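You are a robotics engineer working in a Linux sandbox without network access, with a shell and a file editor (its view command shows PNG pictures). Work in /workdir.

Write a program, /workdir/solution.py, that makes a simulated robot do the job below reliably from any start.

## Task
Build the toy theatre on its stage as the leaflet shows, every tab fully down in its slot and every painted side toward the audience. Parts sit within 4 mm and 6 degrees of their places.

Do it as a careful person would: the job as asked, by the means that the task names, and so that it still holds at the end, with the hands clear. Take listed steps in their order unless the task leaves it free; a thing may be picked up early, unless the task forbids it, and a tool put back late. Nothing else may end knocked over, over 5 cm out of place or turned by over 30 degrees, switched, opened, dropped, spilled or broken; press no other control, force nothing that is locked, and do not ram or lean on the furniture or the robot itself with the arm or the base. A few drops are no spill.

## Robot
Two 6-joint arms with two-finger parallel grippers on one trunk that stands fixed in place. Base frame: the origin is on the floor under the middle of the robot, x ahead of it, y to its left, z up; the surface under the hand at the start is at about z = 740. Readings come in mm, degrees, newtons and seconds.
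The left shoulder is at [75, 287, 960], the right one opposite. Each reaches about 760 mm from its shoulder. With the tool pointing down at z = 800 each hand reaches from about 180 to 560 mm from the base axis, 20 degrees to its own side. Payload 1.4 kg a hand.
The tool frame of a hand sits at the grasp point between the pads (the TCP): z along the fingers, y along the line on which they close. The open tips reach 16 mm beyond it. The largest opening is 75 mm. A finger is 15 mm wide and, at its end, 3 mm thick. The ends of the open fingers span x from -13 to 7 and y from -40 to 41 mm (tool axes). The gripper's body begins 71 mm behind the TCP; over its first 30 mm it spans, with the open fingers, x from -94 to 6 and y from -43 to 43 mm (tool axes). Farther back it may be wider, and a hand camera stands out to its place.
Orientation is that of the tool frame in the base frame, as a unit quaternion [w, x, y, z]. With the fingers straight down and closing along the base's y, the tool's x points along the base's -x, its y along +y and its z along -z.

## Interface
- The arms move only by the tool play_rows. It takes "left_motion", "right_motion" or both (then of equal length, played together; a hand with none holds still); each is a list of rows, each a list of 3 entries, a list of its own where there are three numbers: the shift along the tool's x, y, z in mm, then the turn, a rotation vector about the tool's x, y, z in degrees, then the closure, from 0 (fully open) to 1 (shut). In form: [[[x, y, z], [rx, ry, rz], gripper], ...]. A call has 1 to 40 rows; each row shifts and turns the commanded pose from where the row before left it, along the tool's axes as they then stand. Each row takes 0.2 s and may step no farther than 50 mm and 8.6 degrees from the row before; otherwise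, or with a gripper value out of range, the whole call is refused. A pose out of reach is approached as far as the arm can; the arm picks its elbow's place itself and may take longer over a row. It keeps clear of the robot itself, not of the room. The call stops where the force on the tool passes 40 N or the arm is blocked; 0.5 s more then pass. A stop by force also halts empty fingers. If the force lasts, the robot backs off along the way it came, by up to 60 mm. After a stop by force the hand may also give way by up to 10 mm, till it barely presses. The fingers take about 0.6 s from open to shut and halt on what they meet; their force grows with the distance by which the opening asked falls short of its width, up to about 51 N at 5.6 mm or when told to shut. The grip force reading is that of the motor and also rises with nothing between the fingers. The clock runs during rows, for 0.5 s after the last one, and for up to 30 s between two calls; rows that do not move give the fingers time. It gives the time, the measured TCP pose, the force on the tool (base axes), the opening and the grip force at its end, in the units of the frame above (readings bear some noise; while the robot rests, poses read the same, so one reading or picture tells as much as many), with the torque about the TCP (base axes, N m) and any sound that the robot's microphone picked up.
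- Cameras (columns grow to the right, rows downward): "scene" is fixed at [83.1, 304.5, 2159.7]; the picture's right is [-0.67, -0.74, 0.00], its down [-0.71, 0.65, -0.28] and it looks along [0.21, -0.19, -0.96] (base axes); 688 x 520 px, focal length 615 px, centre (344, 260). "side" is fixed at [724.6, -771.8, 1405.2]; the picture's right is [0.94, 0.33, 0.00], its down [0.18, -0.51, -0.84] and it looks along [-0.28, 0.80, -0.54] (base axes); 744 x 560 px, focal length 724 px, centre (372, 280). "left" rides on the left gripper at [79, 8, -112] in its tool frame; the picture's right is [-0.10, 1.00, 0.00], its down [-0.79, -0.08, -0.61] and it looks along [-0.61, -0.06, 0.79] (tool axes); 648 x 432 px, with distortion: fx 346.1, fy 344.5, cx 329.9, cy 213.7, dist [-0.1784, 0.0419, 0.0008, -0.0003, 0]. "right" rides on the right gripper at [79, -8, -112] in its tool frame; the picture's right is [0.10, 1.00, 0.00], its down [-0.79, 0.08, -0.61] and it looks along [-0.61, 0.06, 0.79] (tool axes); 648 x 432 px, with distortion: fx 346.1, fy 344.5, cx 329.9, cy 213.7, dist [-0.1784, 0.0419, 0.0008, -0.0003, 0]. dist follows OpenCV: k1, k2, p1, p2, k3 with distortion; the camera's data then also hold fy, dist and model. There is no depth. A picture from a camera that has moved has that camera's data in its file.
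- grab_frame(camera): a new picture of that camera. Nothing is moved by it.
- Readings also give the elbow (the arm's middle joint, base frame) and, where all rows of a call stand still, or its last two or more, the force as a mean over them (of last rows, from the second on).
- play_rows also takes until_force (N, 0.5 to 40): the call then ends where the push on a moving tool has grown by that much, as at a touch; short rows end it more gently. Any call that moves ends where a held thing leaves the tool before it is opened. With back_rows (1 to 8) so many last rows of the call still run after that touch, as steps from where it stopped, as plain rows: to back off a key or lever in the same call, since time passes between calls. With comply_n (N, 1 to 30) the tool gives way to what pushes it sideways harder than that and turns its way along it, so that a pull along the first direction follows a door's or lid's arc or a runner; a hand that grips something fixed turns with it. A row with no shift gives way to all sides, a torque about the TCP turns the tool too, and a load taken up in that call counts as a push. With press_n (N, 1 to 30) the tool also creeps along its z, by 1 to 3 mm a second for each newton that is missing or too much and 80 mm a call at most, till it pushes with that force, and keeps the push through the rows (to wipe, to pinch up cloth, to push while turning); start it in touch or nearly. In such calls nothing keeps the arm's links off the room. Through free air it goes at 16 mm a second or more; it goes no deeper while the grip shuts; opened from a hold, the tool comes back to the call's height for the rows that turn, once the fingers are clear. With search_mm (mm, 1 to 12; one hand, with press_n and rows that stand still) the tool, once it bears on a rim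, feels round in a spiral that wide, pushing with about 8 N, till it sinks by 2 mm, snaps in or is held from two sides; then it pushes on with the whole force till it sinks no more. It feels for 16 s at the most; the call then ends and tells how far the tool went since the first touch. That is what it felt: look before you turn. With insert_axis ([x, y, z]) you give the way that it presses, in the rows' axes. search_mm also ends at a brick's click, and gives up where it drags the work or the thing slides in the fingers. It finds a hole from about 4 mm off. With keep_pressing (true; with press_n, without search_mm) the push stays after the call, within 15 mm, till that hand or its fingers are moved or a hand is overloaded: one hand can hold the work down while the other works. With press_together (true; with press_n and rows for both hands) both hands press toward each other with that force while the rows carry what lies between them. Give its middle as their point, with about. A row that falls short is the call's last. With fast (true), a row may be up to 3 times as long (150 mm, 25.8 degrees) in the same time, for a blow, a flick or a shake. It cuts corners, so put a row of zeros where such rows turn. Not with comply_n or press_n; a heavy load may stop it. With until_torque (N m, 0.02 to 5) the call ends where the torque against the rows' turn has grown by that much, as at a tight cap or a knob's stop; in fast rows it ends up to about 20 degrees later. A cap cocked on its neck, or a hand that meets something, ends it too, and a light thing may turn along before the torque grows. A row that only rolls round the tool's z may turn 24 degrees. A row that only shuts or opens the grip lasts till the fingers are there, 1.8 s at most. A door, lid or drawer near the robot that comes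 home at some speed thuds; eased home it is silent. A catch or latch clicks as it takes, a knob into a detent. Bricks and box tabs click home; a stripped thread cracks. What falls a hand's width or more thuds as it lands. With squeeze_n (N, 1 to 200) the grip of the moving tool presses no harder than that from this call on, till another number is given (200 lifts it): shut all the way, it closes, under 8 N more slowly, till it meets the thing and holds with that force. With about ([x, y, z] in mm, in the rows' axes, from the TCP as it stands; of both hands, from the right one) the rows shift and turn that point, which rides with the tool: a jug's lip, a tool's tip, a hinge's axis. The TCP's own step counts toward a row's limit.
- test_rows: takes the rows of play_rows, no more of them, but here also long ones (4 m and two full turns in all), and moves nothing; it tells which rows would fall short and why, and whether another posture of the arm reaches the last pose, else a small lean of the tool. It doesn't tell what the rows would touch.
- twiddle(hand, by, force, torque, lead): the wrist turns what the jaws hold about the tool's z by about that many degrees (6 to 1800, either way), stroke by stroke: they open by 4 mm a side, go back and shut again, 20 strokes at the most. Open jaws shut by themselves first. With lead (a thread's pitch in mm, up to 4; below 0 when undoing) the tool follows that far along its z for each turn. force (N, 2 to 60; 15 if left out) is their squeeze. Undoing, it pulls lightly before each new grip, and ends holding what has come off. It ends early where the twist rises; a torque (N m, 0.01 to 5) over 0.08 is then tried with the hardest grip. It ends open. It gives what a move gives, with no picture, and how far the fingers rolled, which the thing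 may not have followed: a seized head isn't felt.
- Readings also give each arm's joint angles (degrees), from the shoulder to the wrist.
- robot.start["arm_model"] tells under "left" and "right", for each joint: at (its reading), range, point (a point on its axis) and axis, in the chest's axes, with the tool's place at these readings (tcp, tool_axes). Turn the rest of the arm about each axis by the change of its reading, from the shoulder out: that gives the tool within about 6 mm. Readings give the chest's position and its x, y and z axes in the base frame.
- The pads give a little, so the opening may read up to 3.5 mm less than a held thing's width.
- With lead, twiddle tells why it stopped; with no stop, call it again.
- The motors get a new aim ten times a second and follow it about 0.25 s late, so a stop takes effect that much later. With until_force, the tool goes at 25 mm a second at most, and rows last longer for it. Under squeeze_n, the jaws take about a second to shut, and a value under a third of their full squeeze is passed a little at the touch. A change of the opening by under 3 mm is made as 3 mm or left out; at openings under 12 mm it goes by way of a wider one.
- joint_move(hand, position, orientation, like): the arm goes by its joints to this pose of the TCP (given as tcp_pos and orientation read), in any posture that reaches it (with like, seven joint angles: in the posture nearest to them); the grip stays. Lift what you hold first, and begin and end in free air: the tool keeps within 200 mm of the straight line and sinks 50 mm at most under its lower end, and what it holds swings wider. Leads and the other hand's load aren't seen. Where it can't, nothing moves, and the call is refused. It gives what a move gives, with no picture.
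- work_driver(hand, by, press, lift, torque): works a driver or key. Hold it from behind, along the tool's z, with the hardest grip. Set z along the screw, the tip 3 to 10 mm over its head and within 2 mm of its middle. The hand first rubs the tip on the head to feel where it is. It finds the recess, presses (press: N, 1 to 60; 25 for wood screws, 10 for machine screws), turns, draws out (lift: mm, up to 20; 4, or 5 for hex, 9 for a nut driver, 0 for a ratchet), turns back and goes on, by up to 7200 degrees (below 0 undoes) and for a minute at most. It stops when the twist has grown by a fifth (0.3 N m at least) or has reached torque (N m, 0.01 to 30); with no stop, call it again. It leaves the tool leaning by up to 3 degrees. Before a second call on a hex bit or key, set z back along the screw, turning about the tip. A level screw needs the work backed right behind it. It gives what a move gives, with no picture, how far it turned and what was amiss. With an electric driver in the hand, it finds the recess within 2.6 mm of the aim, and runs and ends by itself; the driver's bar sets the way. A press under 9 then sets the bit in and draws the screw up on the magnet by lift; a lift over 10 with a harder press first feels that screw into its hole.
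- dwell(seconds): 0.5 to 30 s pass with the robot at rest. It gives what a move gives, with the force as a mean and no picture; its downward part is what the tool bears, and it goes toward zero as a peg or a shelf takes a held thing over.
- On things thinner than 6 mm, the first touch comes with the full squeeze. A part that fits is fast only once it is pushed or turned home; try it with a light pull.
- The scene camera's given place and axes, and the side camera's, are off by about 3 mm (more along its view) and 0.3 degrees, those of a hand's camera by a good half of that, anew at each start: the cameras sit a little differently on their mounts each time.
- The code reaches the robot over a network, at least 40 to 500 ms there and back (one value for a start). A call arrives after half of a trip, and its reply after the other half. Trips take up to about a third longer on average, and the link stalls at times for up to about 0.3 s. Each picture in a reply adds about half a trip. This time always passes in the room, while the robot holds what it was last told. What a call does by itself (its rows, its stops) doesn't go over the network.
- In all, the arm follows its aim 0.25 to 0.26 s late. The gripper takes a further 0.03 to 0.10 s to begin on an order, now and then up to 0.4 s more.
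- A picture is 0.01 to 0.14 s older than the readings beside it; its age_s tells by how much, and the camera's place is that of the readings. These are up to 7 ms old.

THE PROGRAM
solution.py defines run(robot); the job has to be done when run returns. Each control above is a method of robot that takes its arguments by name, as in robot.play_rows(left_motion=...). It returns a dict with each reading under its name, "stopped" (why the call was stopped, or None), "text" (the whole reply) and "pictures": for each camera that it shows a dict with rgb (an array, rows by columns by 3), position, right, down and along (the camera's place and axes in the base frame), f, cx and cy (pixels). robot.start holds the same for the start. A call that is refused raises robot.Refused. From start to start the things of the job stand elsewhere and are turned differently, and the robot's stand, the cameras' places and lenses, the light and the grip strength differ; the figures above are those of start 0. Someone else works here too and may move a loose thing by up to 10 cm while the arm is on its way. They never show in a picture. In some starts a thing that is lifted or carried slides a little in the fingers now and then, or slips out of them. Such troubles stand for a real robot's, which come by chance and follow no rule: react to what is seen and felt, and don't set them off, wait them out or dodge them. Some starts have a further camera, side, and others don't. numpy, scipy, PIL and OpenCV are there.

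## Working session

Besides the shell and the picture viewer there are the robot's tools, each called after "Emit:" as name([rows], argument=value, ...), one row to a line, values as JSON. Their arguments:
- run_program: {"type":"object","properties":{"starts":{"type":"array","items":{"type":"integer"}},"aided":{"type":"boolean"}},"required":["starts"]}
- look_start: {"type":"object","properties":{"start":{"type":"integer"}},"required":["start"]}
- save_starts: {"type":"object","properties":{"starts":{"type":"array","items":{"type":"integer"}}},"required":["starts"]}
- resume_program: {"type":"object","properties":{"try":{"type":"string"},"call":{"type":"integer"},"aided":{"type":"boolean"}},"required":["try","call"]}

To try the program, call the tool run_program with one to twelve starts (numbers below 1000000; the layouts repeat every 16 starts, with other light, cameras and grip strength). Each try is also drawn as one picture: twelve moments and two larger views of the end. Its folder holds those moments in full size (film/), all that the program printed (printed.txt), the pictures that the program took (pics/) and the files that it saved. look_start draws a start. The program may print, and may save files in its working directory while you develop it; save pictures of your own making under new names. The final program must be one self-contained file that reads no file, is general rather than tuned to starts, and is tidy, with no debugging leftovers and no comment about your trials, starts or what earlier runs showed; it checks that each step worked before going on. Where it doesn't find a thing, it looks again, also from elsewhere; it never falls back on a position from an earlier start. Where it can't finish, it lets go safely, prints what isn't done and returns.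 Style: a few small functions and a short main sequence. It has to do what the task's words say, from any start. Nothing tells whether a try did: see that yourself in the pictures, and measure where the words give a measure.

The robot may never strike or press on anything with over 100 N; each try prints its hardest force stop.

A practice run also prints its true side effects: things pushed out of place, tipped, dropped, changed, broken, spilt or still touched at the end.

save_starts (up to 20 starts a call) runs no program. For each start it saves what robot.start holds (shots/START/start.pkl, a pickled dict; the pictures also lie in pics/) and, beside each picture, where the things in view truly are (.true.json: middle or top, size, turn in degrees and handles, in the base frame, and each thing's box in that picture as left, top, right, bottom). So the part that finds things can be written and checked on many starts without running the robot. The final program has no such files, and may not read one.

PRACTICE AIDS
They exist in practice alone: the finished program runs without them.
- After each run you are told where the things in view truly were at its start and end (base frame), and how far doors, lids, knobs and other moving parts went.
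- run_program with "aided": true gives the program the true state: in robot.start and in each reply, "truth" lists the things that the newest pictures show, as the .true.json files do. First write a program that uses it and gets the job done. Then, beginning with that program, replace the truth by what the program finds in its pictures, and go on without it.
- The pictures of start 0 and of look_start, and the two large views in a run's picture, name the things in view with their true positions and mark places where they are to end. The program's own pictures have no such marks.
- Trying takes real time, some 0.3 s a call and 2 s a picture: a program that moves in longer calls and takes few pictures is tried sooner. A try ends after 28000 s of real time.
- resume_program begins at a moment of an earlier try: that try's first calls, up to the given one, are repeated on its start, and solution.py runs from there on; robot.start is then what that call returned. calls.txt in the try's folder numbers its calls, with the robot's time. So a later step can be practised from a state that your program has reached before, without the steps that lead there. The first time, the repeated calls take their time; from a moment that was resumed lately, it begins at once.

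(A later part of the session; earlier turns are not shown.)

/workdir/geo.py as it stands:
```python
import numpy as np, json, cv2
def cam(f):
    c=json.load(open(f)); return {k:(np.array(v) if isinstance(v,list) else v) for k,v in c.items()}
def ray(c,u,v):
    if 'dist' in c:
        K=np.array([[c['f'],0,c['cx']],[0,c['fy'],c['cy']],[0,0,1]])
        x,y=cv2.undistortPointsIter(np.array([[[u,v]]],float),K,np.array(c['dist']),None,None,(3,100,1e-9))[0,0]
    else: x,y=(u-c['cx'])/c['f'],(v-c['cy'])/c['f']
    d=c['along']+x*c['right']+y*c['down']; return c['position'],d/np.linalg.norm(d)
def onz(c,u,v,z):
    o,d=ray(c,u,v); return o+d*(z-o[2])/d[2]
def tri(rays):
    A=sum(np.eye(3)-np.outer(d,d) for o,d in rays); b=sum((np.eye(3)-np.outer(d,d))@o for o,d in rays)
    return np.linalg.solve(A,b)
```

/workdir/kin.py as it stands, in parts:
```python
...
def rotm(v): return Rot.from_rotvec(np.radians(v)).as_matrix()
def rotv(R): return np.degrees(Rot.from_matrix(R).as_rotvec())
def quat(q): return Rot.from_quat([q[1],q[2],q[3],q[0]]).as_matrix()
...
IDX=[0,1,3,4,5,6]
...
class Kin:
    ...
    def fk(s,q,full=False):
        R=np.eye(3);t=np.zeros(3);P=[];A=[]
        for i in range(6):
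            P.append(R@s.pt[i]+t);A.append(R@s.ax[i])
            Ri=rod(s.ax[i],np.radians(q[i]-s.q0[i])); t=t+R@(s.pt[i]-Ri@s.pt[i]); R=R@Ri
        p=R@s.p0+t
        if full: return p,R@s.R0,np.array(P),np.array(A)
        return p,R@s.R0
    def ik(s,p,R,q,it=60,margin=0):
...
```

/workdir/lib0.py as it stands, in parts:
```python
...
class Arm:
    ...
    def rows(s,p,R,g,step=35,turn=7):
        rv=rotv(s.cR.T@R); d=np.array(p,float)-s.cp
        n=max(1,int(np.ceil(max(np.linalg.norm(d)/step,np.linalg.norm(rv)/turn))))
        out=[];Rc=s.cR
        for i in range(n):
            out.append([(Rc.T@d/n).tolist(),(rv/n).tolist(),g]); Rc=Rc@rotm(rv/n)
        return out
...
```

View /workdir/v/a.png

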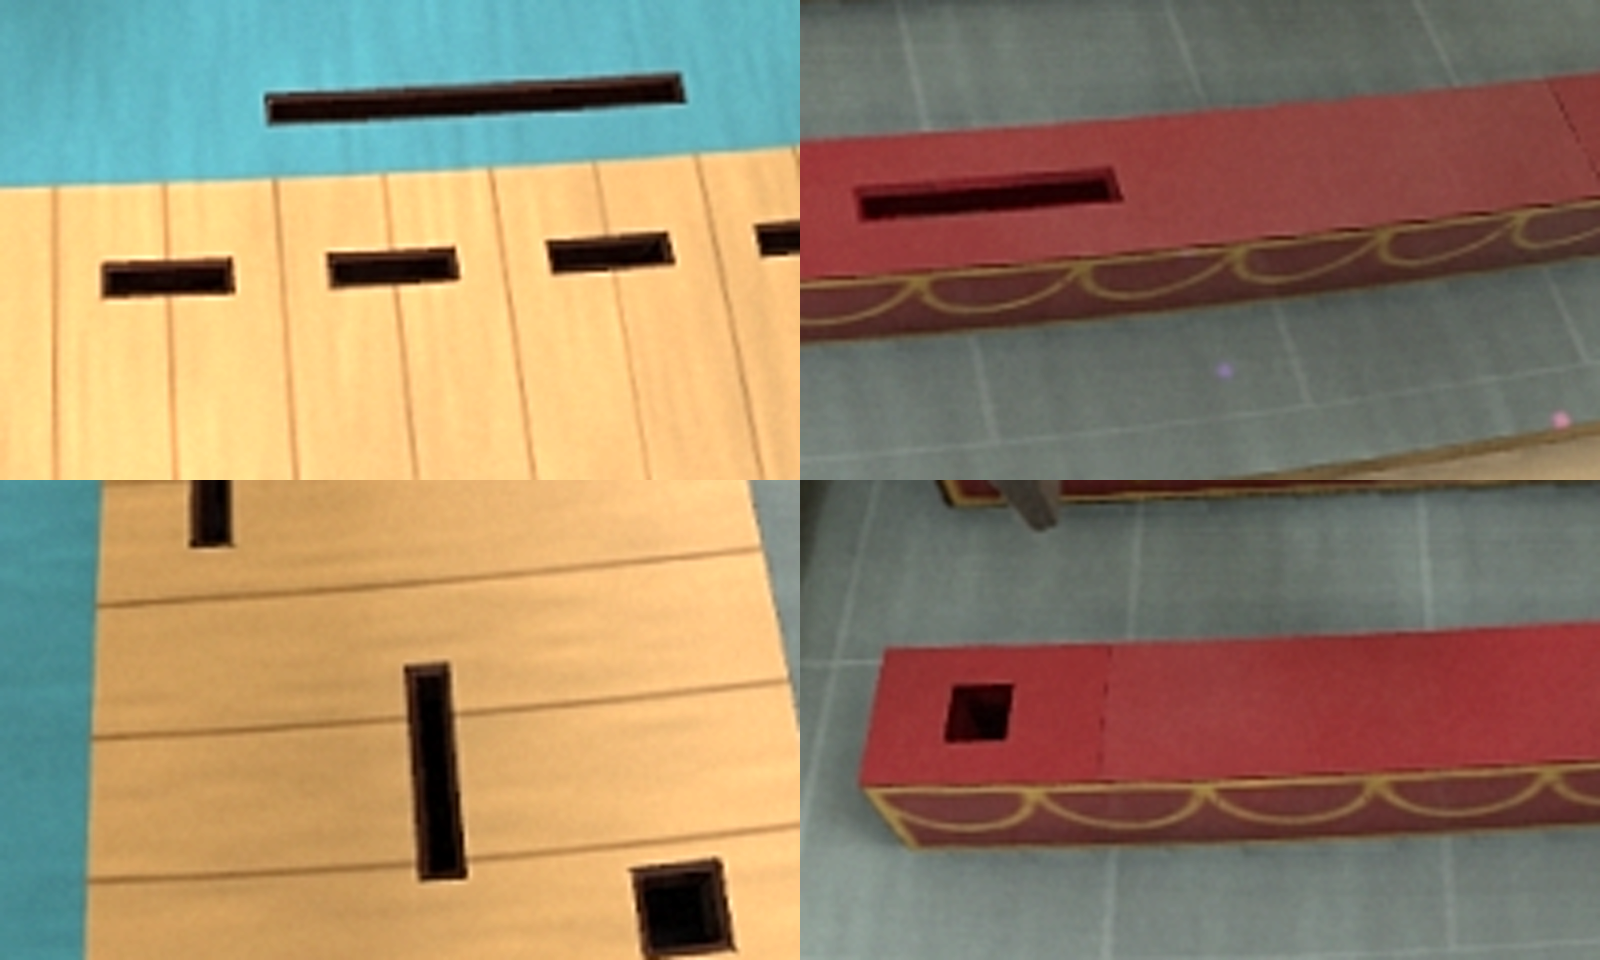

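View /workdir/v/b.png

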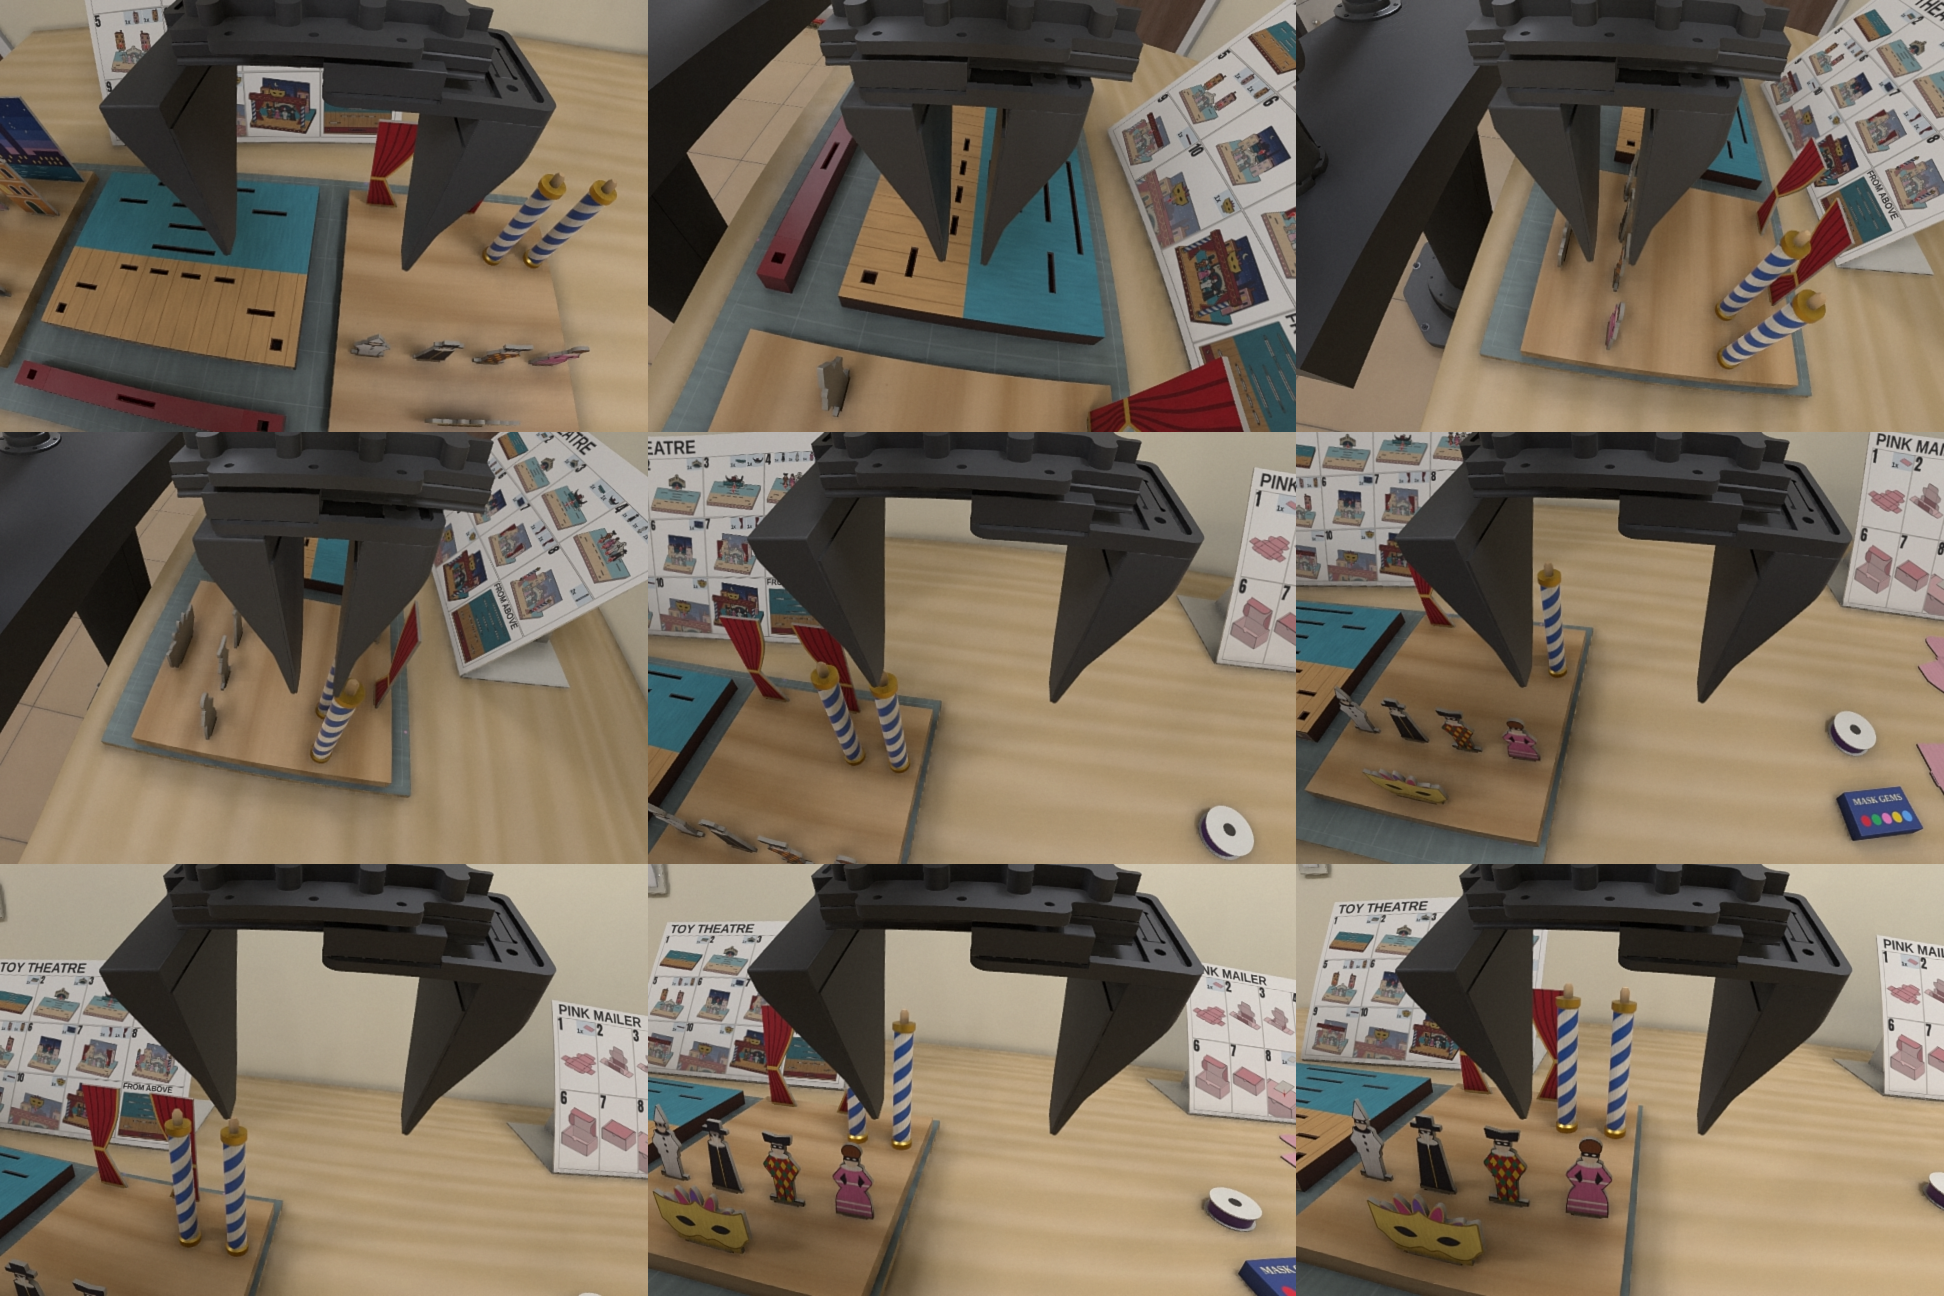

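```bash
cd /workdir; cat > vis.py <<'E'
import numpy as np, cv2, pickle
from scipy.ndimage import map_coordinates, gaussian_filter
from scipy.optimize import least_squares
from kin import *
def pose(p=(0,0,0),R=None):
    T=np.eye(4); T[:3,3]=p
    if R is not None: T[:3,:3]=R
    return T
def twist(x): return pose(x[:3],rotm(x[3:6]))
def untwist(T): return np.r_[T[:3,3],rotv(T[:3,:3])]
inv=np.linalg.inv
def ap(T,P): return np.asarray(P,float)@T[:3,:3].T+T[:3,3]
def campose(c):
    R=np.array([c['right'],c['down'],c['along']]).T; u,_,v=np.linalg.svd(R); return pose(c['position'],u@v)
def proj(c,Pc):
    x,y=Pc[...,0]/Pc[...,2],Pc[...,1]/Pc[...,2]
    if 'dist' in c:
        k1,k2,p1,p2,k3=c['dist']; r=x*x+y*y; s=1+k1*r+k2*r*r+k3*r**3
        x,y=x*s+2*p1*x*y+p2*(r+2*x*x),y*s+p1*(r+2*y*y)+2*p2*x*y
    return np.stack([c['f']*x+c['cx'],c.get('fy',c['f'])*y+c['cy']],-1)
def rectify(c,T,o,a,b,na,nb):
    "T: camera pose in the frame; image rows along b, columns along a"
    A,B=np.meshgrid(np.arange(na),np.arange(nb)); P=np.array(o,float)+A[...,None]*np.array(a,float)+B[...,None]*np.array(b,float)
    Pc=ap(inv(T),P); uv=proj(c,Pc).astype('f4'); uv[Pc[...,2]<10]=-9
    return cv2.remap(c['rgb'],uv[...,0],uv[...,1],cv2.INTER_CUBIC)
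E
cat > t3.py <<'E'
from vis import *
from geo import ray
st,log=pickle.load(open('runs/005_start13/log.pkl','rb'))
c=st['pictures']['scene']
px=np.array([[536,511],[811,488],[836,689],[549,716]])/2.-.25
H=cv2.getPerspectiveTransform(px.astype('f4'),np.array([[-100,-135],[-100,135],[100,135],[100,-135]],'f4'))
g=c['rgb'].max(2).astype('f4'); m=(g<0.6*cv2.medianBlur(c['rgb'].max(2),9)).astype('u1')
n,lab,s,cen=cv2.connectedComponentsWithStats(m)
for i in range(1,n):
    q=cv2.perspectiveTransform(np.argwhere(lab==i)[None,:,::-1].astype('f4'),H)[0]
    if abs(q.mean(0)[0])<97 and abs(q.mean(0)[1])<132: print(q.mean(0),np.ptp(q,axis=0)+2)
S=pose([431,18,771],rotm([0,0,-.7]))
ims=[rectify(log[i]['pic'],inv(S)@campose(log[i]['pic']),[130,170,0],[0,-.75,0],[-.75,0,0],450,350)[...,::-1] for i in (0,2,6,9,21,23,27,30)]
cv2.imwrite('v/a.png',np.vstack([np.hstack(ims[:4]),np.hstack(ims[4:])]))
for i in (0,5,21,25):
    l=log[i];n=l['name'];T=pose(l['r'][n+'_tcp_pos'],quat(l['r'][n+'_orientation']));print(untwist(inv(T)@campose(l['pic'])))
E
python3 t3.py
```

```text
[-83.06 116.36] [10.33 10.78]
[ -82.7  -117.43] [10.57 11.48]
[-55.27  96.37] [ 6.55 25.8 ]
[-54.75 -97.86] [ 6.16 27.15]
[-27.05  53.74] [ 6.49 21.68]
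[-26.9  -18.37] [ 6.13 19.58]
[-27.06  16.8 ] [ 6.31 19.66]
[-27.01 -55.66] [ 6.12 19.49]
[ 1.01 -2.05] [ 6.94 73.24]
[29.05 -1.9 ] [ 6.76 51.96]
[57.19 83.63] [ 6.55 38.68]
[57.   -0.24] [ 6.35 63.13]
[ 56.78 -85.59] [ 6.68 37.93]
[85.02 -1.02] [  6.52 123.01]
[  79.8     8.19 -112.31  -28.43  -31.38   91.84]
[  79.44    7.03 -112.31  -28.53  -31.33   91.83]
[  78.77   -8.68 -112.43  -30.65  -27.71   81.21]
[  78.92   -8.42 -112.46  -30.56  -27.7    81.15]
```

View /workdir/v/a.png

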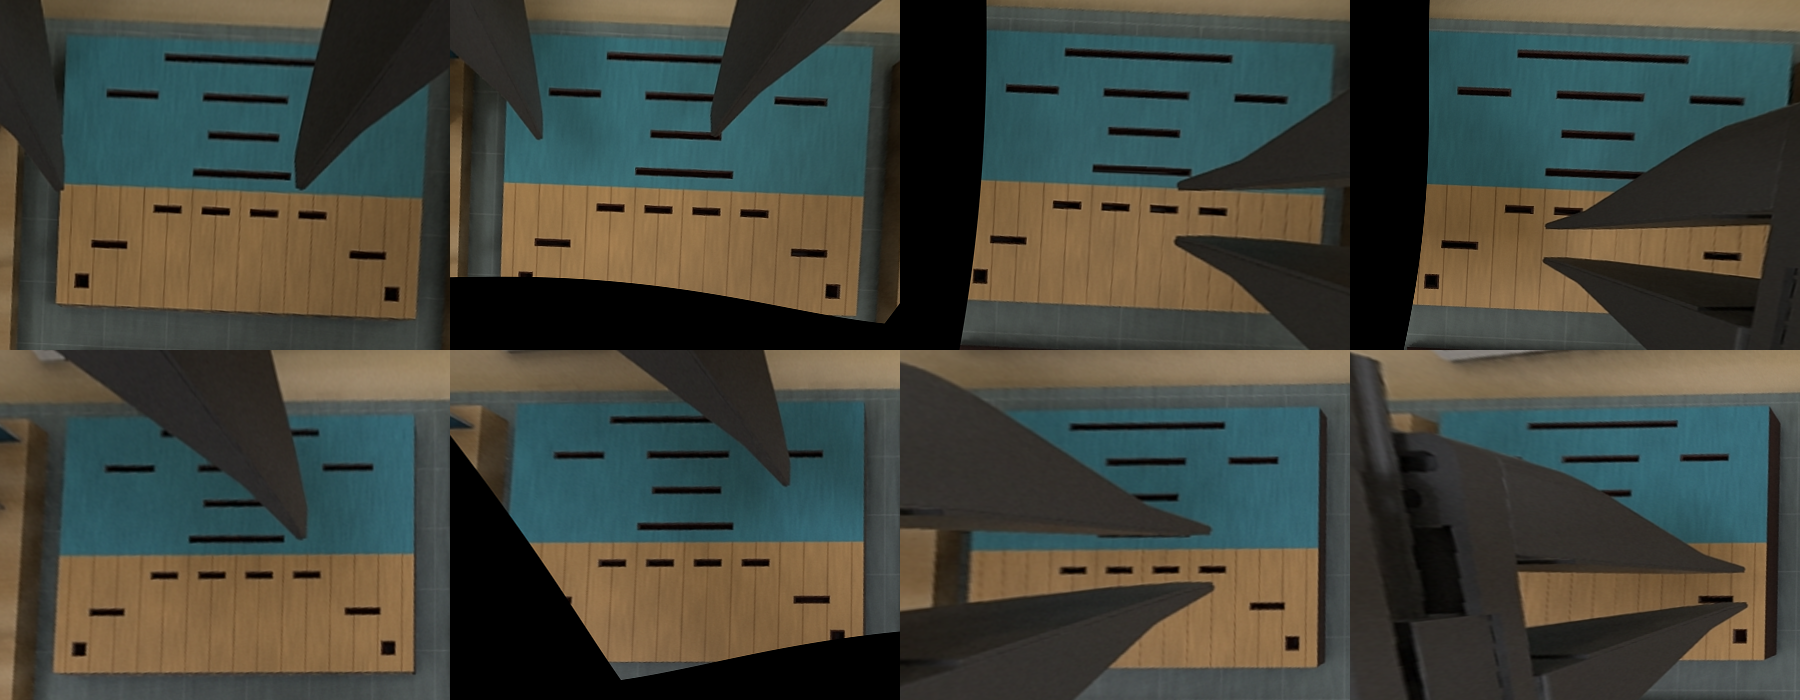

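```bash
cd /workdir; cat >> vis.py <<'E'
SLOTS={'backdrop':(85,0,123),'bridge':(57,0,63),'orange':(57,84,38),'pink':(57,-84,38),'gondola':(29,0,52),'wave':(1,0,72),
 'f1':(-27,54,20),'f2':(-27,18,20),'f3':(-27,-18,20),'f4':(-27,-54,20),'cl':(-55,97,26),'cr':(-55,-97,26),'kl':(-83,116,10.5),'kr':(-83,-116,10.5)}
def rect(x,y,a,b,z=0): return np.array([[x-a/2,y-b/2,z],[x+a/2,y-b/2,z],[x+a/2,y+b/2,z],[x-a/2,y+b/2,z]])
def samples(poly,n,closed=True):
    P=[];D=[]
    for k,(a,b) in enumerate(zip(poly,np.roll(poly,-1,0) if closed else poly[1:])):
        m=n[k] if hasattr(n,'__len__') else n
        L=np.linalg.norm(b-a); e=min(1.5/L,.3)
        for t in (np.linspace(e,1-e,m) if m>1 else [.5]*m): P.append(a+(b-a)*t);D.append((b-a)/L)
    return np.array(P),np.array(D)
def stage_model(x):
    Ps,Ds,K=[],[],[]
    for i,(k,(a,b,l)) in enumerate(SLOTS.items()):
        w=(l if k[0]=='k' else 6.4)
        p,d=samples(rect(a+x[4*i],b+x[4*i+1],w+x[4*i+2],l+x[4*i+3]),[3,int(l/5)+1]*2);Ps.append(p);Ds.append(d);K+=[0]*len(p)
    p,d=samples(rect(0,0,200+x[-2],270+x[-3]),[25,30]*2);Ps.append(p);Ds.append(d);K+=[1]*len(p)
    p,d=samples(np.array([[x[-1]-13,-133,0],[x[-1]-13,133,0.]]),40,False);Ps.append(p);Ds.append(d);K+=[2]*len(p)
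    return np.vstack(Ps),np.vstack(Ds),np.array(K)
def find_edges(c,T,P,D,r,K=None):
    "T frame->camera"
    u=proj(c,ap(T,P)); t=proj(c,ap(T,P+D*.5))-u; t/=np.linalg.norm(t,axis=1)[:,None]; n=np.c_[-t[:,1],t[:,0]]
    s=np.arange(-r-1.5,r+1.6,.5)
    g=u[:,None,None]+s[None,:,None,None]*n[:,None,None]+np.array([-1,0,1.])[None,None,:,None]*t[:,None,None]
    g=g.reshape(len(P),-1,2).astype('f4')
    pr=cv2.remap(c['rgb'].astype('f4'),g[...,0],g[...,1],cv2.INTER_CUBIC).reshape(len(P),len(s),3,3).mean(2)
    d=pr[:,3:]-pr[:,:-3]; so=(s[3:]+s[:-3])/2
    sc=np.linalg.norm(d,axis=2)
    if K is not None:
        sc=np.where(K[:,None]==0,d.sum(2)/1.73,sc); sc=np.where(K[:,None]==1,-d.sum(2)/1.73,sc)
    w=sc*np.exp(-.5*(so/r)**2); i=np.clip(w.argmax(1),1,len(so)-2); j=np.arange(len(P))
    a,b,e=sc[j,i-1],sc[j,i],sc[j,i+1]; off=so[i]+.5*np.clip(.5*(a-e)/np.minimum(a-2*b+e,-1e-3),-1,1)
    h,wd=c['rgb'].shape[:2]
    ok=(b>14)&(u[:,0]>4)&(u[:,0]<wd-5)&(u[:,1]>4)&(u[:,1]<h-5)&(ap(T,P)[:,2]>20)
    return u+off[:,None]*n,n,ok
def fit(c,T,P,D,K,rs=(8,6,4,3,2,2)):
    for r in rs:
        m,n,ok=find_edges(c,T,P,D,r,K)
        f=lambda x:((proj(c,ap(T@twist(x),P[ok]))-m[ok])*n[ok]).sum(1)
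        s=least_squares(f,np.zeros(6),loss='cauchy',f_scale=r/6); T=T@twist(s.x)
    return T,np.sum(abs(s.fun)<.6),np.median(abs(s.fun))
def top_view(s=1.5):
    im=np.zeros((int(200/s),int(270/s),3),'f4'); X,Y=np.meshgrid(100-(np.arange(im.shape[0])+.5)*s,135-(np.arange(im.shape[1])+.5)*s,indexing='ij')
    im[:]=(.62,.44,.25); im[X>-13]=(.18,.45,.5)
    for k,(a,b,l) in SLOTS.items(): im[(abs(X-a)<(l/2 if k[0]=='k' else 3.2))&(abs(Y-b)<l/2)]=.05
    return im
def coarse(c,C,s=1.5,m=40):
    "C camera pose in stage frame"
    t=top_view(s);best=(-9,)
    hp=lambda a:np.clip(a.sum(2)/(cv2.GaussianBlur(a.sum(2),(0,0),5)+1e-3+.1*a.mean())-1,-.7,.2)
    for yaw in np.arange(-6,6.1,1.5):
        Ti=twist([0,0,0,0,0,yaw])
        im=rectify(c,inv(Ti)@C,[100+(m-.5)*s,135+(m-.5)*s,0],[0,-s,0],[-s,0,0],t.shape[1]+2*m,t.shape[0]+2*m).astype('f4')/255
        r=cv2.matchTemplate(cv2.GaussianBlur(hp(im),(0,0),1),hp(t),cv2.TM_CCOEFF_NORMED); _,v,_,(i,j)=cv2.minMaxLoc(r)
        if v>best[0]: best=(v,Ti@pose([-(j-m)*s,-(i-m)*s,0]))
    return inv(best[1])@C,best[0]
E
cat > t4.py <<'E'
from vis import *
st,log=pickle.load(open('runs/005_start13/log.pkl','rb'))
S=pose([431,18,771],rotm([0,0,-.7]))
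x0=np.zeros(14*4+3);P,D,K=stage_model(x0)
V=[]
for i in list(range(13))+list(range(21,34)):
    c=log[i]['pic'];C,v=coarse(c,inv(S)@campose(c))
    T,n,e=fit(c,inv(C),P,D,K); print(i,round(v,2),n,round(e,2),untwist(S@inv(T)@inv(campose(c)))[3:],(S@inv(T))[:3,3]-c['position'])
    if n>200: V.append([i,c,T])
for it in range(2):
    P,D,K=stage_model(x0); M=[find_edges(c,T,P,D,2,K) for i,c,T in V]
    def f(x):
        P,_,_=stage_model(x[:59])
        return np.concatenate([((proj(c,ap(T@twist(x[59+6*k:65+6*k]),P[ok]))-m[ok])*n[ok]).sum(1) for k,((i,c,T),(m,n,ok)) in enumerate(zip(V,M))]+[x[56:58]*30,x[:56]*.01])
    s=least_squares(f,np.r_[x0,np.zeros(6*len(V))],loss='cauchy',f_scale=.3,max_nfev=8); x0=s.x[:59]
    for k,v in enumerate(V): v[2]=v[2]@twist(s.x[59+6*k:65+6*k])
    print(np.median(abs(s.fun)))
for i,(k,(a,b,l)) in enumerate(SLOTS.items()): print(k,np.array([a,b,l if k[0]=='k' else 6.4,l])+x0[4*i:4*i+4])
print(x0[-3:])
pickle.dump([(i,T) for i,c,T in V],open('cal13.pkl','wb'))
E
time python3 t4.py
```

```text
0 0.67 249 0.45 [0.18 1.17 2.48] [6.   3.59 0.9 ]
1 0.65 229 0.47 [0.17 1.43 2.27] [5.41 2.65 0.98]
2 0.47 201 0.49 [-0.02  1.3   2.36] [2.91 2.15 1.39]
3 0.23 214 0.36 [0.53 1.23 2.53] [3.73 2.46 0.53]
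4 0.3 271 0.39 [0.07 1.25 2.04] [ 2.62  3.54 -0.68]
5 0.48 237 0.47 [0.17 0.86 2.54] [-2.69  1.39 -0.67]
6 0.48 210 0.51 [ 0.25 -0.31  2.72] [-8.9   5.59 -5.06]
7 0.41 187 0.57 [-0.06  0.54  2.33] [-3.79  5.14 -4.05]
8 0.44 148 0.69 [0.24 0.43 2.23] [-3.72  3.82 -1.06]
9 0.37 181 0.48 [0.27 1.02 2.38] [ 0.38  6.47 -4.07]
10 0.57 261 0.44 [-0.26  1.01  2.35] [-2.74  4.32 -4.31]
11 0.2 173 0.42 [0.06 1.06 2.39] [ 1.98  9.27 -4.02]
12 0.17 184 0.42 [-0.21  2.02  2.11] [-4.18  5.63 -5.16]
21 0.5 236 0.44 [ 0.86 -3.53 -0.1 ] [-8.43  0.51 -7.72]
22 0.51 214 0.43 [ 0.7  -3.48  0.1 ] [-10.16   2.23  -6.87]
23 0.27 173 0.52 [ 0.19 -3.69 -0.09] [-12.55   4.11  -4.44]
24 0.1 62 0.77 [1.32 0.18 5.27] [37.06  4.84 -6.93]
25 0.16 100 0.56 [ 3.85 -1.06 -0.98] [-22.93 -21.21 -27.87]
26 0.48 255 0.28 [ 1.07 -3.27 -0.1 ] [-10.42   3.08  -4.25]
27 0.38 206 0.45 [ 1.42 -3.76 -0.64] [-14.5    0.57  -2.27]
28 0.21 170 0.51 [ 1.4  -3.49 -0.3 ] [-12.22   2.2   -0.69]
29 0.23 111 0.47 [ 0.58 -3.53 -0.33] [-11.36   3.11   3.65]
30 0.2 62 0.87 [-2.52 -3.7  -2.82] [-16.46  35.59   6.22]
31 0.21 145 0.44 [ 1.05 -3.71 -0.38] [-12.59   1.94  -1.27]
32 0.26 216 0.44 [ 1.93 -2.65 -0.2 ] [-10.06   1.08  -2.52]
33 0.35 243 0.45 [ 0.53 -2.95 -0.12] [-5.76  1.19  0.87]
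0.11985026524380907
0.11968565101476308
backdrop [ 86.09   0.02   5.02 122.62]
bridge [58.1  -0.06  5.11 62.79]
orange [58.1  84.02  5.18 38.75]
pink [ 58.08 -84.12   5.2   38.72]
gondola [30.06 -0.05  5.19 52.79]
wave [ 2.05 -0.02  5.27 72.79]
f1 [-25.95  54.06   5.52  20.88]
f2 [-25.95  18.03   5.47  20.85]
f3 [-25.99 -18.     5.44  20.82]
f4 [-25.95 -54.06   5.41  20.71]
cl [-53.98  96.62   5.5   26.9 ]
cr [-54.   -96.59   5.49  26.79]
kl [-81.99 116.12  10.61  10.57]
kr [ -82.   -116.09   10.66   10.62]
[-0.06 -0.27  2.81]
real	0m11.022s
user	0m13.142s
sys	0m0.512s
```

```bash
cd /workdir; python3 - <<'E'
import re
s=open('vis.py').read()
a=s.index("SLOTS={");b=s.index("def rect(")
s=s[:a]+"""SLOTS={'backdrop':(86,0,122.8),'bridge':(58,0,62.8),'orange':(58,84,38.8),'pink':(58,-84,38.8),'gondola':(30,0,52.8),'wave':(2,0,72.8),
 'f1':(-26,54,20.8),'f2':(-26,18,20.8),'f3':(-26,-18,20.8),'f4':(-26,-54,20.8),'cl':(-54,96.6,26.8),'cr':(-54,-96.6,26.8),'kl':(-82,116,10.6),'kr':(-82,-116,10.6)}
"""+s[b:]
s=s.replace("else 6.4)","else 5.4)").replace("x[-1]-13","x[-1]-10.2").replace("X>-13","X>-10.2").replace("else 3.2","else 2.7")
open('vis.py','w').write(s)
E
cat > t5.py <<'E'
from vis import *
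st,log=pickle.load(open('runs/005_start13/log.pkl','rb'))
S=pose([431,18,771],rotm([0,0,-.7]))
P,D,K=stage_model(np.zeros(59))
data={}
for name,idx,E0 in (('left',range(13),twist([0,0,0,.2,1.1,2.4])),('right',range(21,34),twist([0,0,0,1,-3.5,-.2]))):
    k=Kin(st,name);rows=[]
    l=log[idx[0]];HE=inv(pose(st[name+'_tcp_pos'],quat(st[name+'_orientation'])))@campose(st['pictures'][name]);print(name,untwist(HE))
    for i in idx:
        l=log[i];c=l['pic'];C=campose(c);C[:3,:3]=E0[:3,:3]@C[:3,:3];C[:3,3]+=[0,4,-2] if name=='left' else [-11,2,-2]
        T,n,e=fit(c,inv(inv(S)@C),P,D,K,(12,10,8,6,4,3,2,2))
        Tm=campose(c)@inv(HE);q=np.array(l['r'][name+'_joint angles'])[IDX]
        qm,_=k.ik(Tm[:3,3],Tm[:3,:3],q)
        Tt=S@inv(T)@inv(HE);qt,_=k.ik(Tt[:3,3],Tt[:3,:3],q)
        print(i,n,round(e,2),'read-ik',q-qm,'true-read',qt-qm,'dq',np.sign(np.round(q-rows[-1][0])) if rows else '')
        rows.append((qm,T,Tm))
    data[name]=rows
pickle.dump(data,open('cal13.pkl','wb'))
E
python3 t5.py
```

```text
left [  80.05    7.6  -112.48  -28.48  -31.38   91.8 ]
0 391 0.14 read-ik [ 0.08 -0.02 -0.03  0.02 -0.02  0.06] true-read [-1.28  0.9  -1.27  0.82 -0.24  1.27] dq 
1 378 0.14 read-ik [ 0.02 -0.09  0.11 -0.02 -0.05  0.01] true-read [-0.97  1.   -1.42  1.62 -0.26  1.38] dq [-1.  1.  1. -1.  0.  0.]
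2 364 0.15 read-ik [ 0.01 -0.06  0.15 -0.04  0.02  0.08] true-read [-0.99  1.36 -2.16  2.1  -0.57  1.33] dq [-1.  1. -1. -1.  1. -1.]
3 304 0.13 read-ik [-0.   -0.05  0.08 -0.02  0.08  0.03] true-read [-1.66  0.38  0.03  0.8  -0.36  0.82] dq [ 1. -1.  1. -1.  1.  1.]
4 406 0.13 read-ik [ 0.05 -0.04  0.14 -0.07  0.05  0.07] true-read [-1.55  0.23  0.32  0.53 -0.58  0.75] dq [ 1. -1.  1. -1.  1.  1.]
5 393 0.1 read-ik [-0.03 -0.13  0.25 -0.13 -0.01 -0.06] true-read [-1.01  1.1  -1.53  1.76 -0.5   1.28] dq [-1.  1. -1.  1. -1. -1.]
6 378 0.12 read-ik [-0.18 -0.1   0.1  -0.05 -0.08 -0.13] true-read [-1.27  1.31 -1.62  1.76 -0.61  1.34] dq [ 1. -1.  1. -1.  0. -1.]
7 344 0.14 read-ik [-0.21 -0.11  0.14 -0.13 -0.09 -0.09] true-read [-1.06  1.35 -1.83  1.97 -0.71  1.22] dq [ 0.  1.  1. -1.  0. -1.]
8 291 0.19 read-ik [-0.16 -0.05  0.14 -0.08 -0.11 -0.12] true-read [-0.91  1.88 -3.01  2.72 -0.64  1.35] dq [-1.  1. -1.  1.  0. -1.]
9 304 0.17 read-ik [-0.2  -0.07  0.15 -0.19 -0.03 -0.2 ] true-read [-1.52  1.31 -1.65  1.91 -0.76  0.98] dq [ 1. -1.  1. -1.  0.  1.]
10 364 0.13 read-ik [-0.22 -0.07 -0.05 -0.06 -0.05 -0.16] true-read [-1.13  1.15 -1.09  1.21 -0.67  1.18] dq [-1. -1.  1.  1.  0. -1.]
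11 267 0.12 read-ik [-0.14 -0.2   0.3  -0.13  0.   -0.15] true-read [-1.36  1.08 -1.23  1.6  -0.47  1.15] dq [ 1.  1. -1.  1.  1.  1.]
12 283 0.11 read-ik [-0.23  0.12 -0.   -0.03 -0.13 -0.19] true-read [-1.05  1.31 -1.42  1.88 -0.73  1.23] dq [-1. -1.  1. -1. -1. -1.]
right [  78.99   -8.73 -112.5   -30.57  -27.75   81.22]
21 366 0.13 read-ik [-0.03 -0.07  0.12 -0.05 -0.01  0.  ] true-read [ 1.01 -3.47  4.38 -4.4   1.05  1.3 ] dq 
22 366 0.12 read-ik [ 0.   -0.01  0.11 -0.06  0.06  0.01] true-read [ 1.12 -3.39  4.57 -4.52  0.97  1.18] dq [ 0.  1.  1. -1.  0.  0.]
23 328 0.12 read-ik [ 0.02 -0.15  0.18 -0.02  0.05  0.06] true-read [ 0.9  -3.59  5.42 -4.87  0.75  1.  ] dq [-1.  1. -1. -1.  1. -1.]
24 231 0.12 read-ik [-0.04 -0.13  0.02  0.    0.02  0.  ] true-read [ 1.46 -2.99  2.79 -2.82  1.04  1.65] dq [ 1. -1.  1. -1.  1.  1.]
25 418 0.1 read-ik [-0.02 -0.    0.05 -0.01  0.01 -0.02] true-read [ 1.96 -2.96  2.19 -1.81  1.49  1.92] dq [ 1. -1.  1. -1.  1.  1.]
26 385 0.14 read-ik [-0.01  0.24 -0.24  0.14  0.02  0.05] true-read [ 1.24 -3.12  3.95 -3.78  0.93  1.2 ] dq [-1.  1. -1.  1. -1. -1.]
27 335 0.16 read-ik [-0.01  0.33 -0.49  0.15  0.03  0.06] true-read [ 0.89 -2.5   2.8  -3.09  0.84  1.16] dq [ 1. -1.  1. -1.  0. -1.]
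28 294 0.14 read-ik [-0.01  0.34 -0.53  0.25  0.01  0.09] true-read [ 0.99 -2.52  2.93 -3.24  0.71  0.92] dq [ 0.  1.  1. -1.  0. -1.]
29 157 0.15 read-ik [ 0.04  0.35 -0.61  0.31  0.03  0.08] true-read [ 0.92 -2.65  3.68 -3.8   0.9   0.85] dq [-1.  1. -1.  1.  0. -1.]
30 207 0.15 read-ik [-0.03  0.25 -0.5   0.24  0.01  0.12] true-read [ 0.73 -2.46  2.88 -3.25  0.71  0.84] dq [ 1. -1.  1. -1.  0.  1.]
31 208 0.19 read-ik [ 0.13  0.2  -0.25  0.03  0.07  0.15] true-read [ 1.07 -2.92  2.41 -2.65  0.79  1.02] dq [-1. -1.  1.  1.  0. -1.]
32 369 0.14 read-ik [-0.04  0.3  -0.47  0.21  0.04  0.06] true-read [ 1.22 -2.44  3.08 -3.44  0.85  1.37] dq [ 1.  1. -1.  1.  1.  1.]
33 407 0.15 read-ik [ 0.02  0.3  -0.48  0.21 -0.03  0.07] true-read [ 0.55 -2.61  2.53 -2.76  0.9   0.49] dq [-1. -1.  1. -1. -1. -1.]
```

```bash
cd /workdir; cat > t6.py <<'E'
from vis import *
st,log=pickle.load(open('runs/005_start13/log.pkl','rb'))
data=pickle.load(open('cal13.pkl','rb'))
S0=pose([431,18,771],rotm([0,0,-.7]))
for name in ('left','right'):
    k=Kin(st,name);HE=inv(pose(st[name+'_tcp_pos'],quat(st[name+'_orientation'])))@campose(st['pictures'][name])
    rows=data[name]
    def grav(q):
        p,R,P,A=k.fk(q,True)
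        M=[(2,(P[1]+P[2])/2,1.3),(3,(P[2]+P[3])/2,1.0),(4,P[4],.45),(5,P[5],.4),(6,p+R@[-35,0,-95],.7)]
        return np.array([sum(np.cross(c-P[j],[0,0,-9.81e-3*m])@A[j] for n,c,m in M if n>j) for j in range(6)])
    G=np.array([grav(r[0]) for r in rows]); dirs=np.vstack([np.zeros(6),np.sign(np.diff([r[0] for r in rows],axis=0))])
    print(G[[0,3,6,8,12]])
    for mode in ('off','off+he','off+he+flex','off+he+flex+dir'):
        def f(x,raw=False):
            S=S0@twist([x[0],x[1],0,0,0,x[2]]);out=[]
            for (qm,T,Tm),g,d in zip(rows,G,dirs):
                q=qm+x[3:9]+('flex' in mode)*x[15:21]*g+('dir' in mode)*x[21:27]*d
                Tp=pose(*k.fk(q))@twist(x[9:15]*('he' in mode))
                Tt=S@inv(T)@inv(HE)
                out.append(np.r_[Tt[:3,3]-Tp[:3,3],rotv(Tt[:3,:3]@Tp[:3,:3].T)])
            out=np.array(out)
            if raw: return out
            return np.r_[(out/[.5,.5,.5,.15,.15,.15]).ravel(),x[:3]/[.5,.5,.3],x[3:9]/3,x[9:15]/[1.5,1.5,1.5,.2,.2,.2],x[15:21]/.3,x[21:27]/.3]
        s=least_squares(f,np.zeros(27));r=f(s.x,True)
        print(name,mode,'rms',r.std(0),'S',s.x[:3],'off',s.x[3:9],'he',s.x[9:15]);print('      flex',s.x[15:21],'dir',s.x[21:27])
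        if mode=='off+he+flex':print(r)
E
python3 t6.py
cat > t7.py <<'E'
from vis import *
st,log=pickle.load(open('runs/005_start13/log.pkl','rb'))
# friction: rebuild commanded poses up to an unknown rigid offset fixed at the first pose
for name,idx in (('left',range(21)),('right',range(21,42))):
    k=Kin(st,name)
    Q=np.array([np.array(log[i]['r'][name+'_joint angles'])[IDX] for i in idx]);Tc=[pose(log[i]['cp'],log[i]['cR']) for i in idx]
    Tm=[pose(log[i]['r'][name+'_tcp_pos'],quat(log[i]['r'][name+'_orientation'])) for i in idx]
    Qm=np.array([k.ik(t[:3,3],t[:3,:3],q)[0] for t,q in zip(Tm,Q)]); d=np.sign(np.diff(Qm,axis=0))*(abs(np.diff(Qm,axis=0))>2)
    def qc(x): 
        O=Tm[0]@twist(x)@inv(Tc[0]); return np.array([k.ik((O@t)[:3,3],(O@t)[:3,:3],q,it=8)[0] for t,q in zip(Tc,Q)])
    s=least_squares(lambda x:(((qc(x[:6])-Qm)[1:]-d*x[6:])*abs(d)).ravel(),np.zeros(12),diff_step=None,x_scale=1,max_nfev=6,jac='2-point')
    print(name,s.x); e=(qc(s.x[:6])-Qm)[1:]
    print(np.c_[e,d][:12])
E
python3 t7.py
```

```text
[[ 0.    9.99  5.01 -0.04  0.08 -0.  ]
 [ 0.    7.4   4.76  0.28 -0.01 -0.  ]
 [ 0.    9.72  5.36  0.29 -0.1   0.01]
 [ 0.   11.31  5.34  0.36 -0.1   0.01]
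 [ 0.    7.93  5.79  0.77  0.17  0.01]]
left off rms [0.85 1.51 0.56 0.11 0.21 0.12] S [-2.61  1.64  0.69] off [-1.06  0.26  0.    1.09 -0.48  1.97] he [0. 0. 0. 0. 0. 0.]
      flex [0. 0. 0. 0. 0. 0.] dir [0. 0. 0. 0. 0. 0.]
left off+he rms [0.77 1.03 0.61 0.12 0.14 0.11] S [-2.46  1.56  0.6 ] off [-0.89  0.19  0.2   1.04 -0.36  2.07] he [-0.85  1.57 -0.24  0.15 -0.11 -0.03]
      flex [0. 0. 0. 0. 0. 0.] dir [0. 0. 0. 0. 0. 0.]
left off+he+flex rms [0.71 1.03 0.51 0.1  0.17 0.11] S [-1.88  1.13  0.61] off [-0.89  0.76 -0.02  1.13 -0.39  2.07] he [-0.77  1.66  0.12  0.12 -0.11 -0.03]
      flex [ 0.   -0.04 -0.03  0.4  -0.18 -0.01] dir [0. 0. 0. 0. 0. 0.]
[[ 1.11  0.2   0.67 -0.01 -0.22  0.14]
 [-0.28 -1.21  0.66  0.09 -0.03 -0.05]
 [-0.21 -1.34  0.54 -0.08  0.21 -0.07]
 [ 0.5   1.26 -0.35  0.03 -0.14  0.12]
 [-0.32  0.66 -0.67  0.07 -0.13  0.03]
 [-1.05 -0.86  0.59  0.11 -0.   -0.09]
 [ 0.12  0.91 -0.31  0.03  0.07  0.23]
 [-0.19 -0.83 -0.07 -0.    0.14 -0.11]
 [ 0.26 -1.22 -0.06  0.11  0.2  -0.12]
 [ 1.41  1.43 -0.51  0.03  0.25  0.11]
 [-0.64 -1.15  0.28 -0.19 -0.18 -0.08]
 [ 1.25  1.22 -0.89  0.21 -0.    0.14]
 [-0.09 -0.23  0.14 -0.02 -0.3  -0.03]]
left off+he+flex+dir rms [0.54 0.34 0.52 0.11 0.17 0.05] S [-1.09  0.59  0.5 ] off [-0.95  1.16 -0.32  0.99 -0.37  1.9 ] he [-0.64  1.62 -1.29  0.14 -0.1  -0.03]
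      flex [-0.   -0.05 -0.    0.25 -0.01 -0.01] dir [-0.2  -0.02  0.    0.   -0.04 -0.11]
[[ 0.    9.24  4.93 -0.13  0.06 -0.  ]
 [ 0.    6.23  4.73  0.25  0.01 -0.  ]
 [ 0.    8.62  5.34  0.27 -0.08  0.01]
 [ 0.   10.35  5.2   0.31 -0.09  0.01]
 [ 0.    7.28  5.64  0.61  0.21  0.01]]
right off rms [1.15 0.86 1.32 0.09 0.23 0.12] S [3.38 2.65 0.72] off [ 0.91 -1.54  1.54 -2.95  0.8   0.26] he [0. 0. 0. 0. 0. 0.]
      flex [0. 0. 0. 0. 0. 0.] dir [0. 0. 0. 0. 0. 0.]
right off+he rms [0.73 0.6  1.19 0.1  0.17 0.12] S [3.11 2.42 0.71] off [ 1.04 -1.1   1.58 -3.28  0.96  0.4 ] he [ 1.44 -0.2  -2.96 -0.1  -0.25  0.  ]
      flex [0. 0. 0. 0. 0. 0.] dir [0. 0. 0. 0. 0. 0.]
right off+he+flex rms [0.79 0.66 0.52 0.1  0.19 0.12] S [1.77 1.27 0.65] off [ 1.03 -2.93  2.61 -3.28  0.91  0.44] he [ 1.58 -0.48 -1.38 -0.05 -0.19  0.01]
      flex [-0.    0.15 -0.12  0.51  0.56 -0.  ] dir [0. 0. 0. 0. 0. 0.]
[[ 0.46 -1.   -0.06  0.03 -0.38 -0.2 ]
 [-0.28 -0.22 -0.29  0.09 -0.29  0.03]
 [-1.09 -0.9   0.08  0.27 -0.12 -0.03]
 [ 0.62 -0.23  0.4  -0.04  0.22 -0.13]
 [-0.17  0.46  0.89 -0.18  0.31  0.01]
 [-1.23  0.99 -0.42  0.01 -0.09  0.09]
 [-0.06 -0.4  -0.11 -0.1   0.02 -0.21]
 [-0.14  0.77 -0.16  0.05 -0.02  0.14]
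 [-0.34  0.27  0.09 -0.05 -0.27  0.12]
 [ 0.87 -0.91 -0.45  0.01  0.02 -0.04]
 [ 0.21  0.63  0.23 -0.05  0.04  0.11]
 [-1.67  0.09 -1.21 -0.05 -0.   -0.09]
 [ 1.05 -0.79  0.77 -0.09  0.06  0.13]]
right off+he+flex+dir rms [0.7  0.58 0.54 0.09 0.17 0.09] S [1.8  1.28 0.7 ] off [ 0.99 -2.57  2.94 -3.37  0.94  0.38] he [ 1.35 -0.34 -1.75 -0.08 -0.23  0.01]
      flex [ 0.    0.11 -0.17  0.51  0.55 -0.  ] dir [-0.05 -0.   -0.11 -0.06 -0.05  0.02]
left [ 1.71 -2.45  2.18 -0.13  0.9  -0.06  0.28  0.69  0.49  0.36  0.38  0.45]
[[-0.22  1.03  0.   -0.1  -0.22 -0.56 -0.    1.    1.   -1.   -0.   -0.  ]
 [-0.08  0.62  0.11 -0.66  0.52 -0.46 -1.    1.   -1.   -1.    0.   -1.  ]
 [ 0.56 -0.73  0.46 -0.35  0.5   0.4   1.   -1.    1.   -1.    1.    1.  ]
 [ 0.21 -0.75  0.54 -0.45  0.1   0.15  1.   -1.    1.   -1.    1.    0.  ]
 [-0.18  0.85 -0.72  0.45 -0.19 -0.37 -1.    1.   -1.    1.   -1.   -1.  ]
 [ 0.26 -0.99  0.48 -0.28 -0.06 -0.57  1.   -1.    1.   -1.    0.   -1.  ]
 [-0.36  0.78  0.39 -0.25 -0.22 -0.71 -0.    1.    1.   -1.    0.   -0.  ]
 [-0.4   1.05 -0.77  0.71 -0.6  -0.72 -1.    1.   -1.    0.   -0.   -1.  ]
 [ 0.19 -1.    0.72 -0.36 -0.    0.33  1.   -1.    1.   -1.    0.    1.  ]
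 [-0.35 -0.65  0.65  0.32 -0.69 -0.61 -1.   -1.    1.    1.   -0.   -1.  ]
 [ 0.3   0.9  -0.81  0.61  0.39  0.4   1.    1.   -1.    1.    0.    1.  ]
 [-0.17 -0.61  0.2  -0.13 -0.7  -0.48 -1.   -1.    1.   -1.   -1.   -1.  ]]
right [ 0.12  1.55  1.66 -0.04  0.58  0.28  0.3   0.64  0.62  0.34  0.59  0.54]
[[-0.3   0.66  0.56 -0.27 -0.11 -0.4  -0.    1.    1.   -1.   -0.   -0.  ]
 [-0.2   0.97 -0.85 -0.11  0.51 -0.71 -1.    1.   -1.   -1.    0.   -0.  ]
 [ 0.5  -0.91  0.78 -0.2   0.91  0.62  1.   -1.    1.   -1.    1.    1.  ]
 [ 0.35 -0.64  0.68 -0.23  0.64  0.23  1.   -1.    1.   -1.    1.    0.  ]
 [-0.33  0.7  -0.73  0.56 -0.42 -0.52 -1.    1.   -1.    1.   -1.   -1.  ]
 [ 0.27 -0.92  0.7  -0.14  0.02 -0.66  1.   -1.    1.   -0.   -0.   -1.  ]
 [-0.12  0.77  0.24  0.03 -0.03 -0.6  -0.    1.    1.   -1.    0.   -0.  ]
 [-0.16  0.59 -0.3   0.26 -0.34 -0.4  -1.    1.   -1.    0.   -0.   -1.  ]
 [ 0.29 -0.91  1.04 -0.37  0.21  0.58  1.   -1.    1.   -1.   -0.    1.  ]
 [-0.29 -0.45  0.21  0.56 -0.28 -0.54 -1.   -1.    1.    1.   -0.   -1.  ]
 [ 0.22  0.82 -0.74  0.43  0.68  0.43  1.    1.   -1.    1.    0.    1.  ]
 [ 0.1  -0.77  0.53 -0.24 -0.45 -0.32 -1.   -1.    1.   -1.   -1.   -1.  ]]
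```

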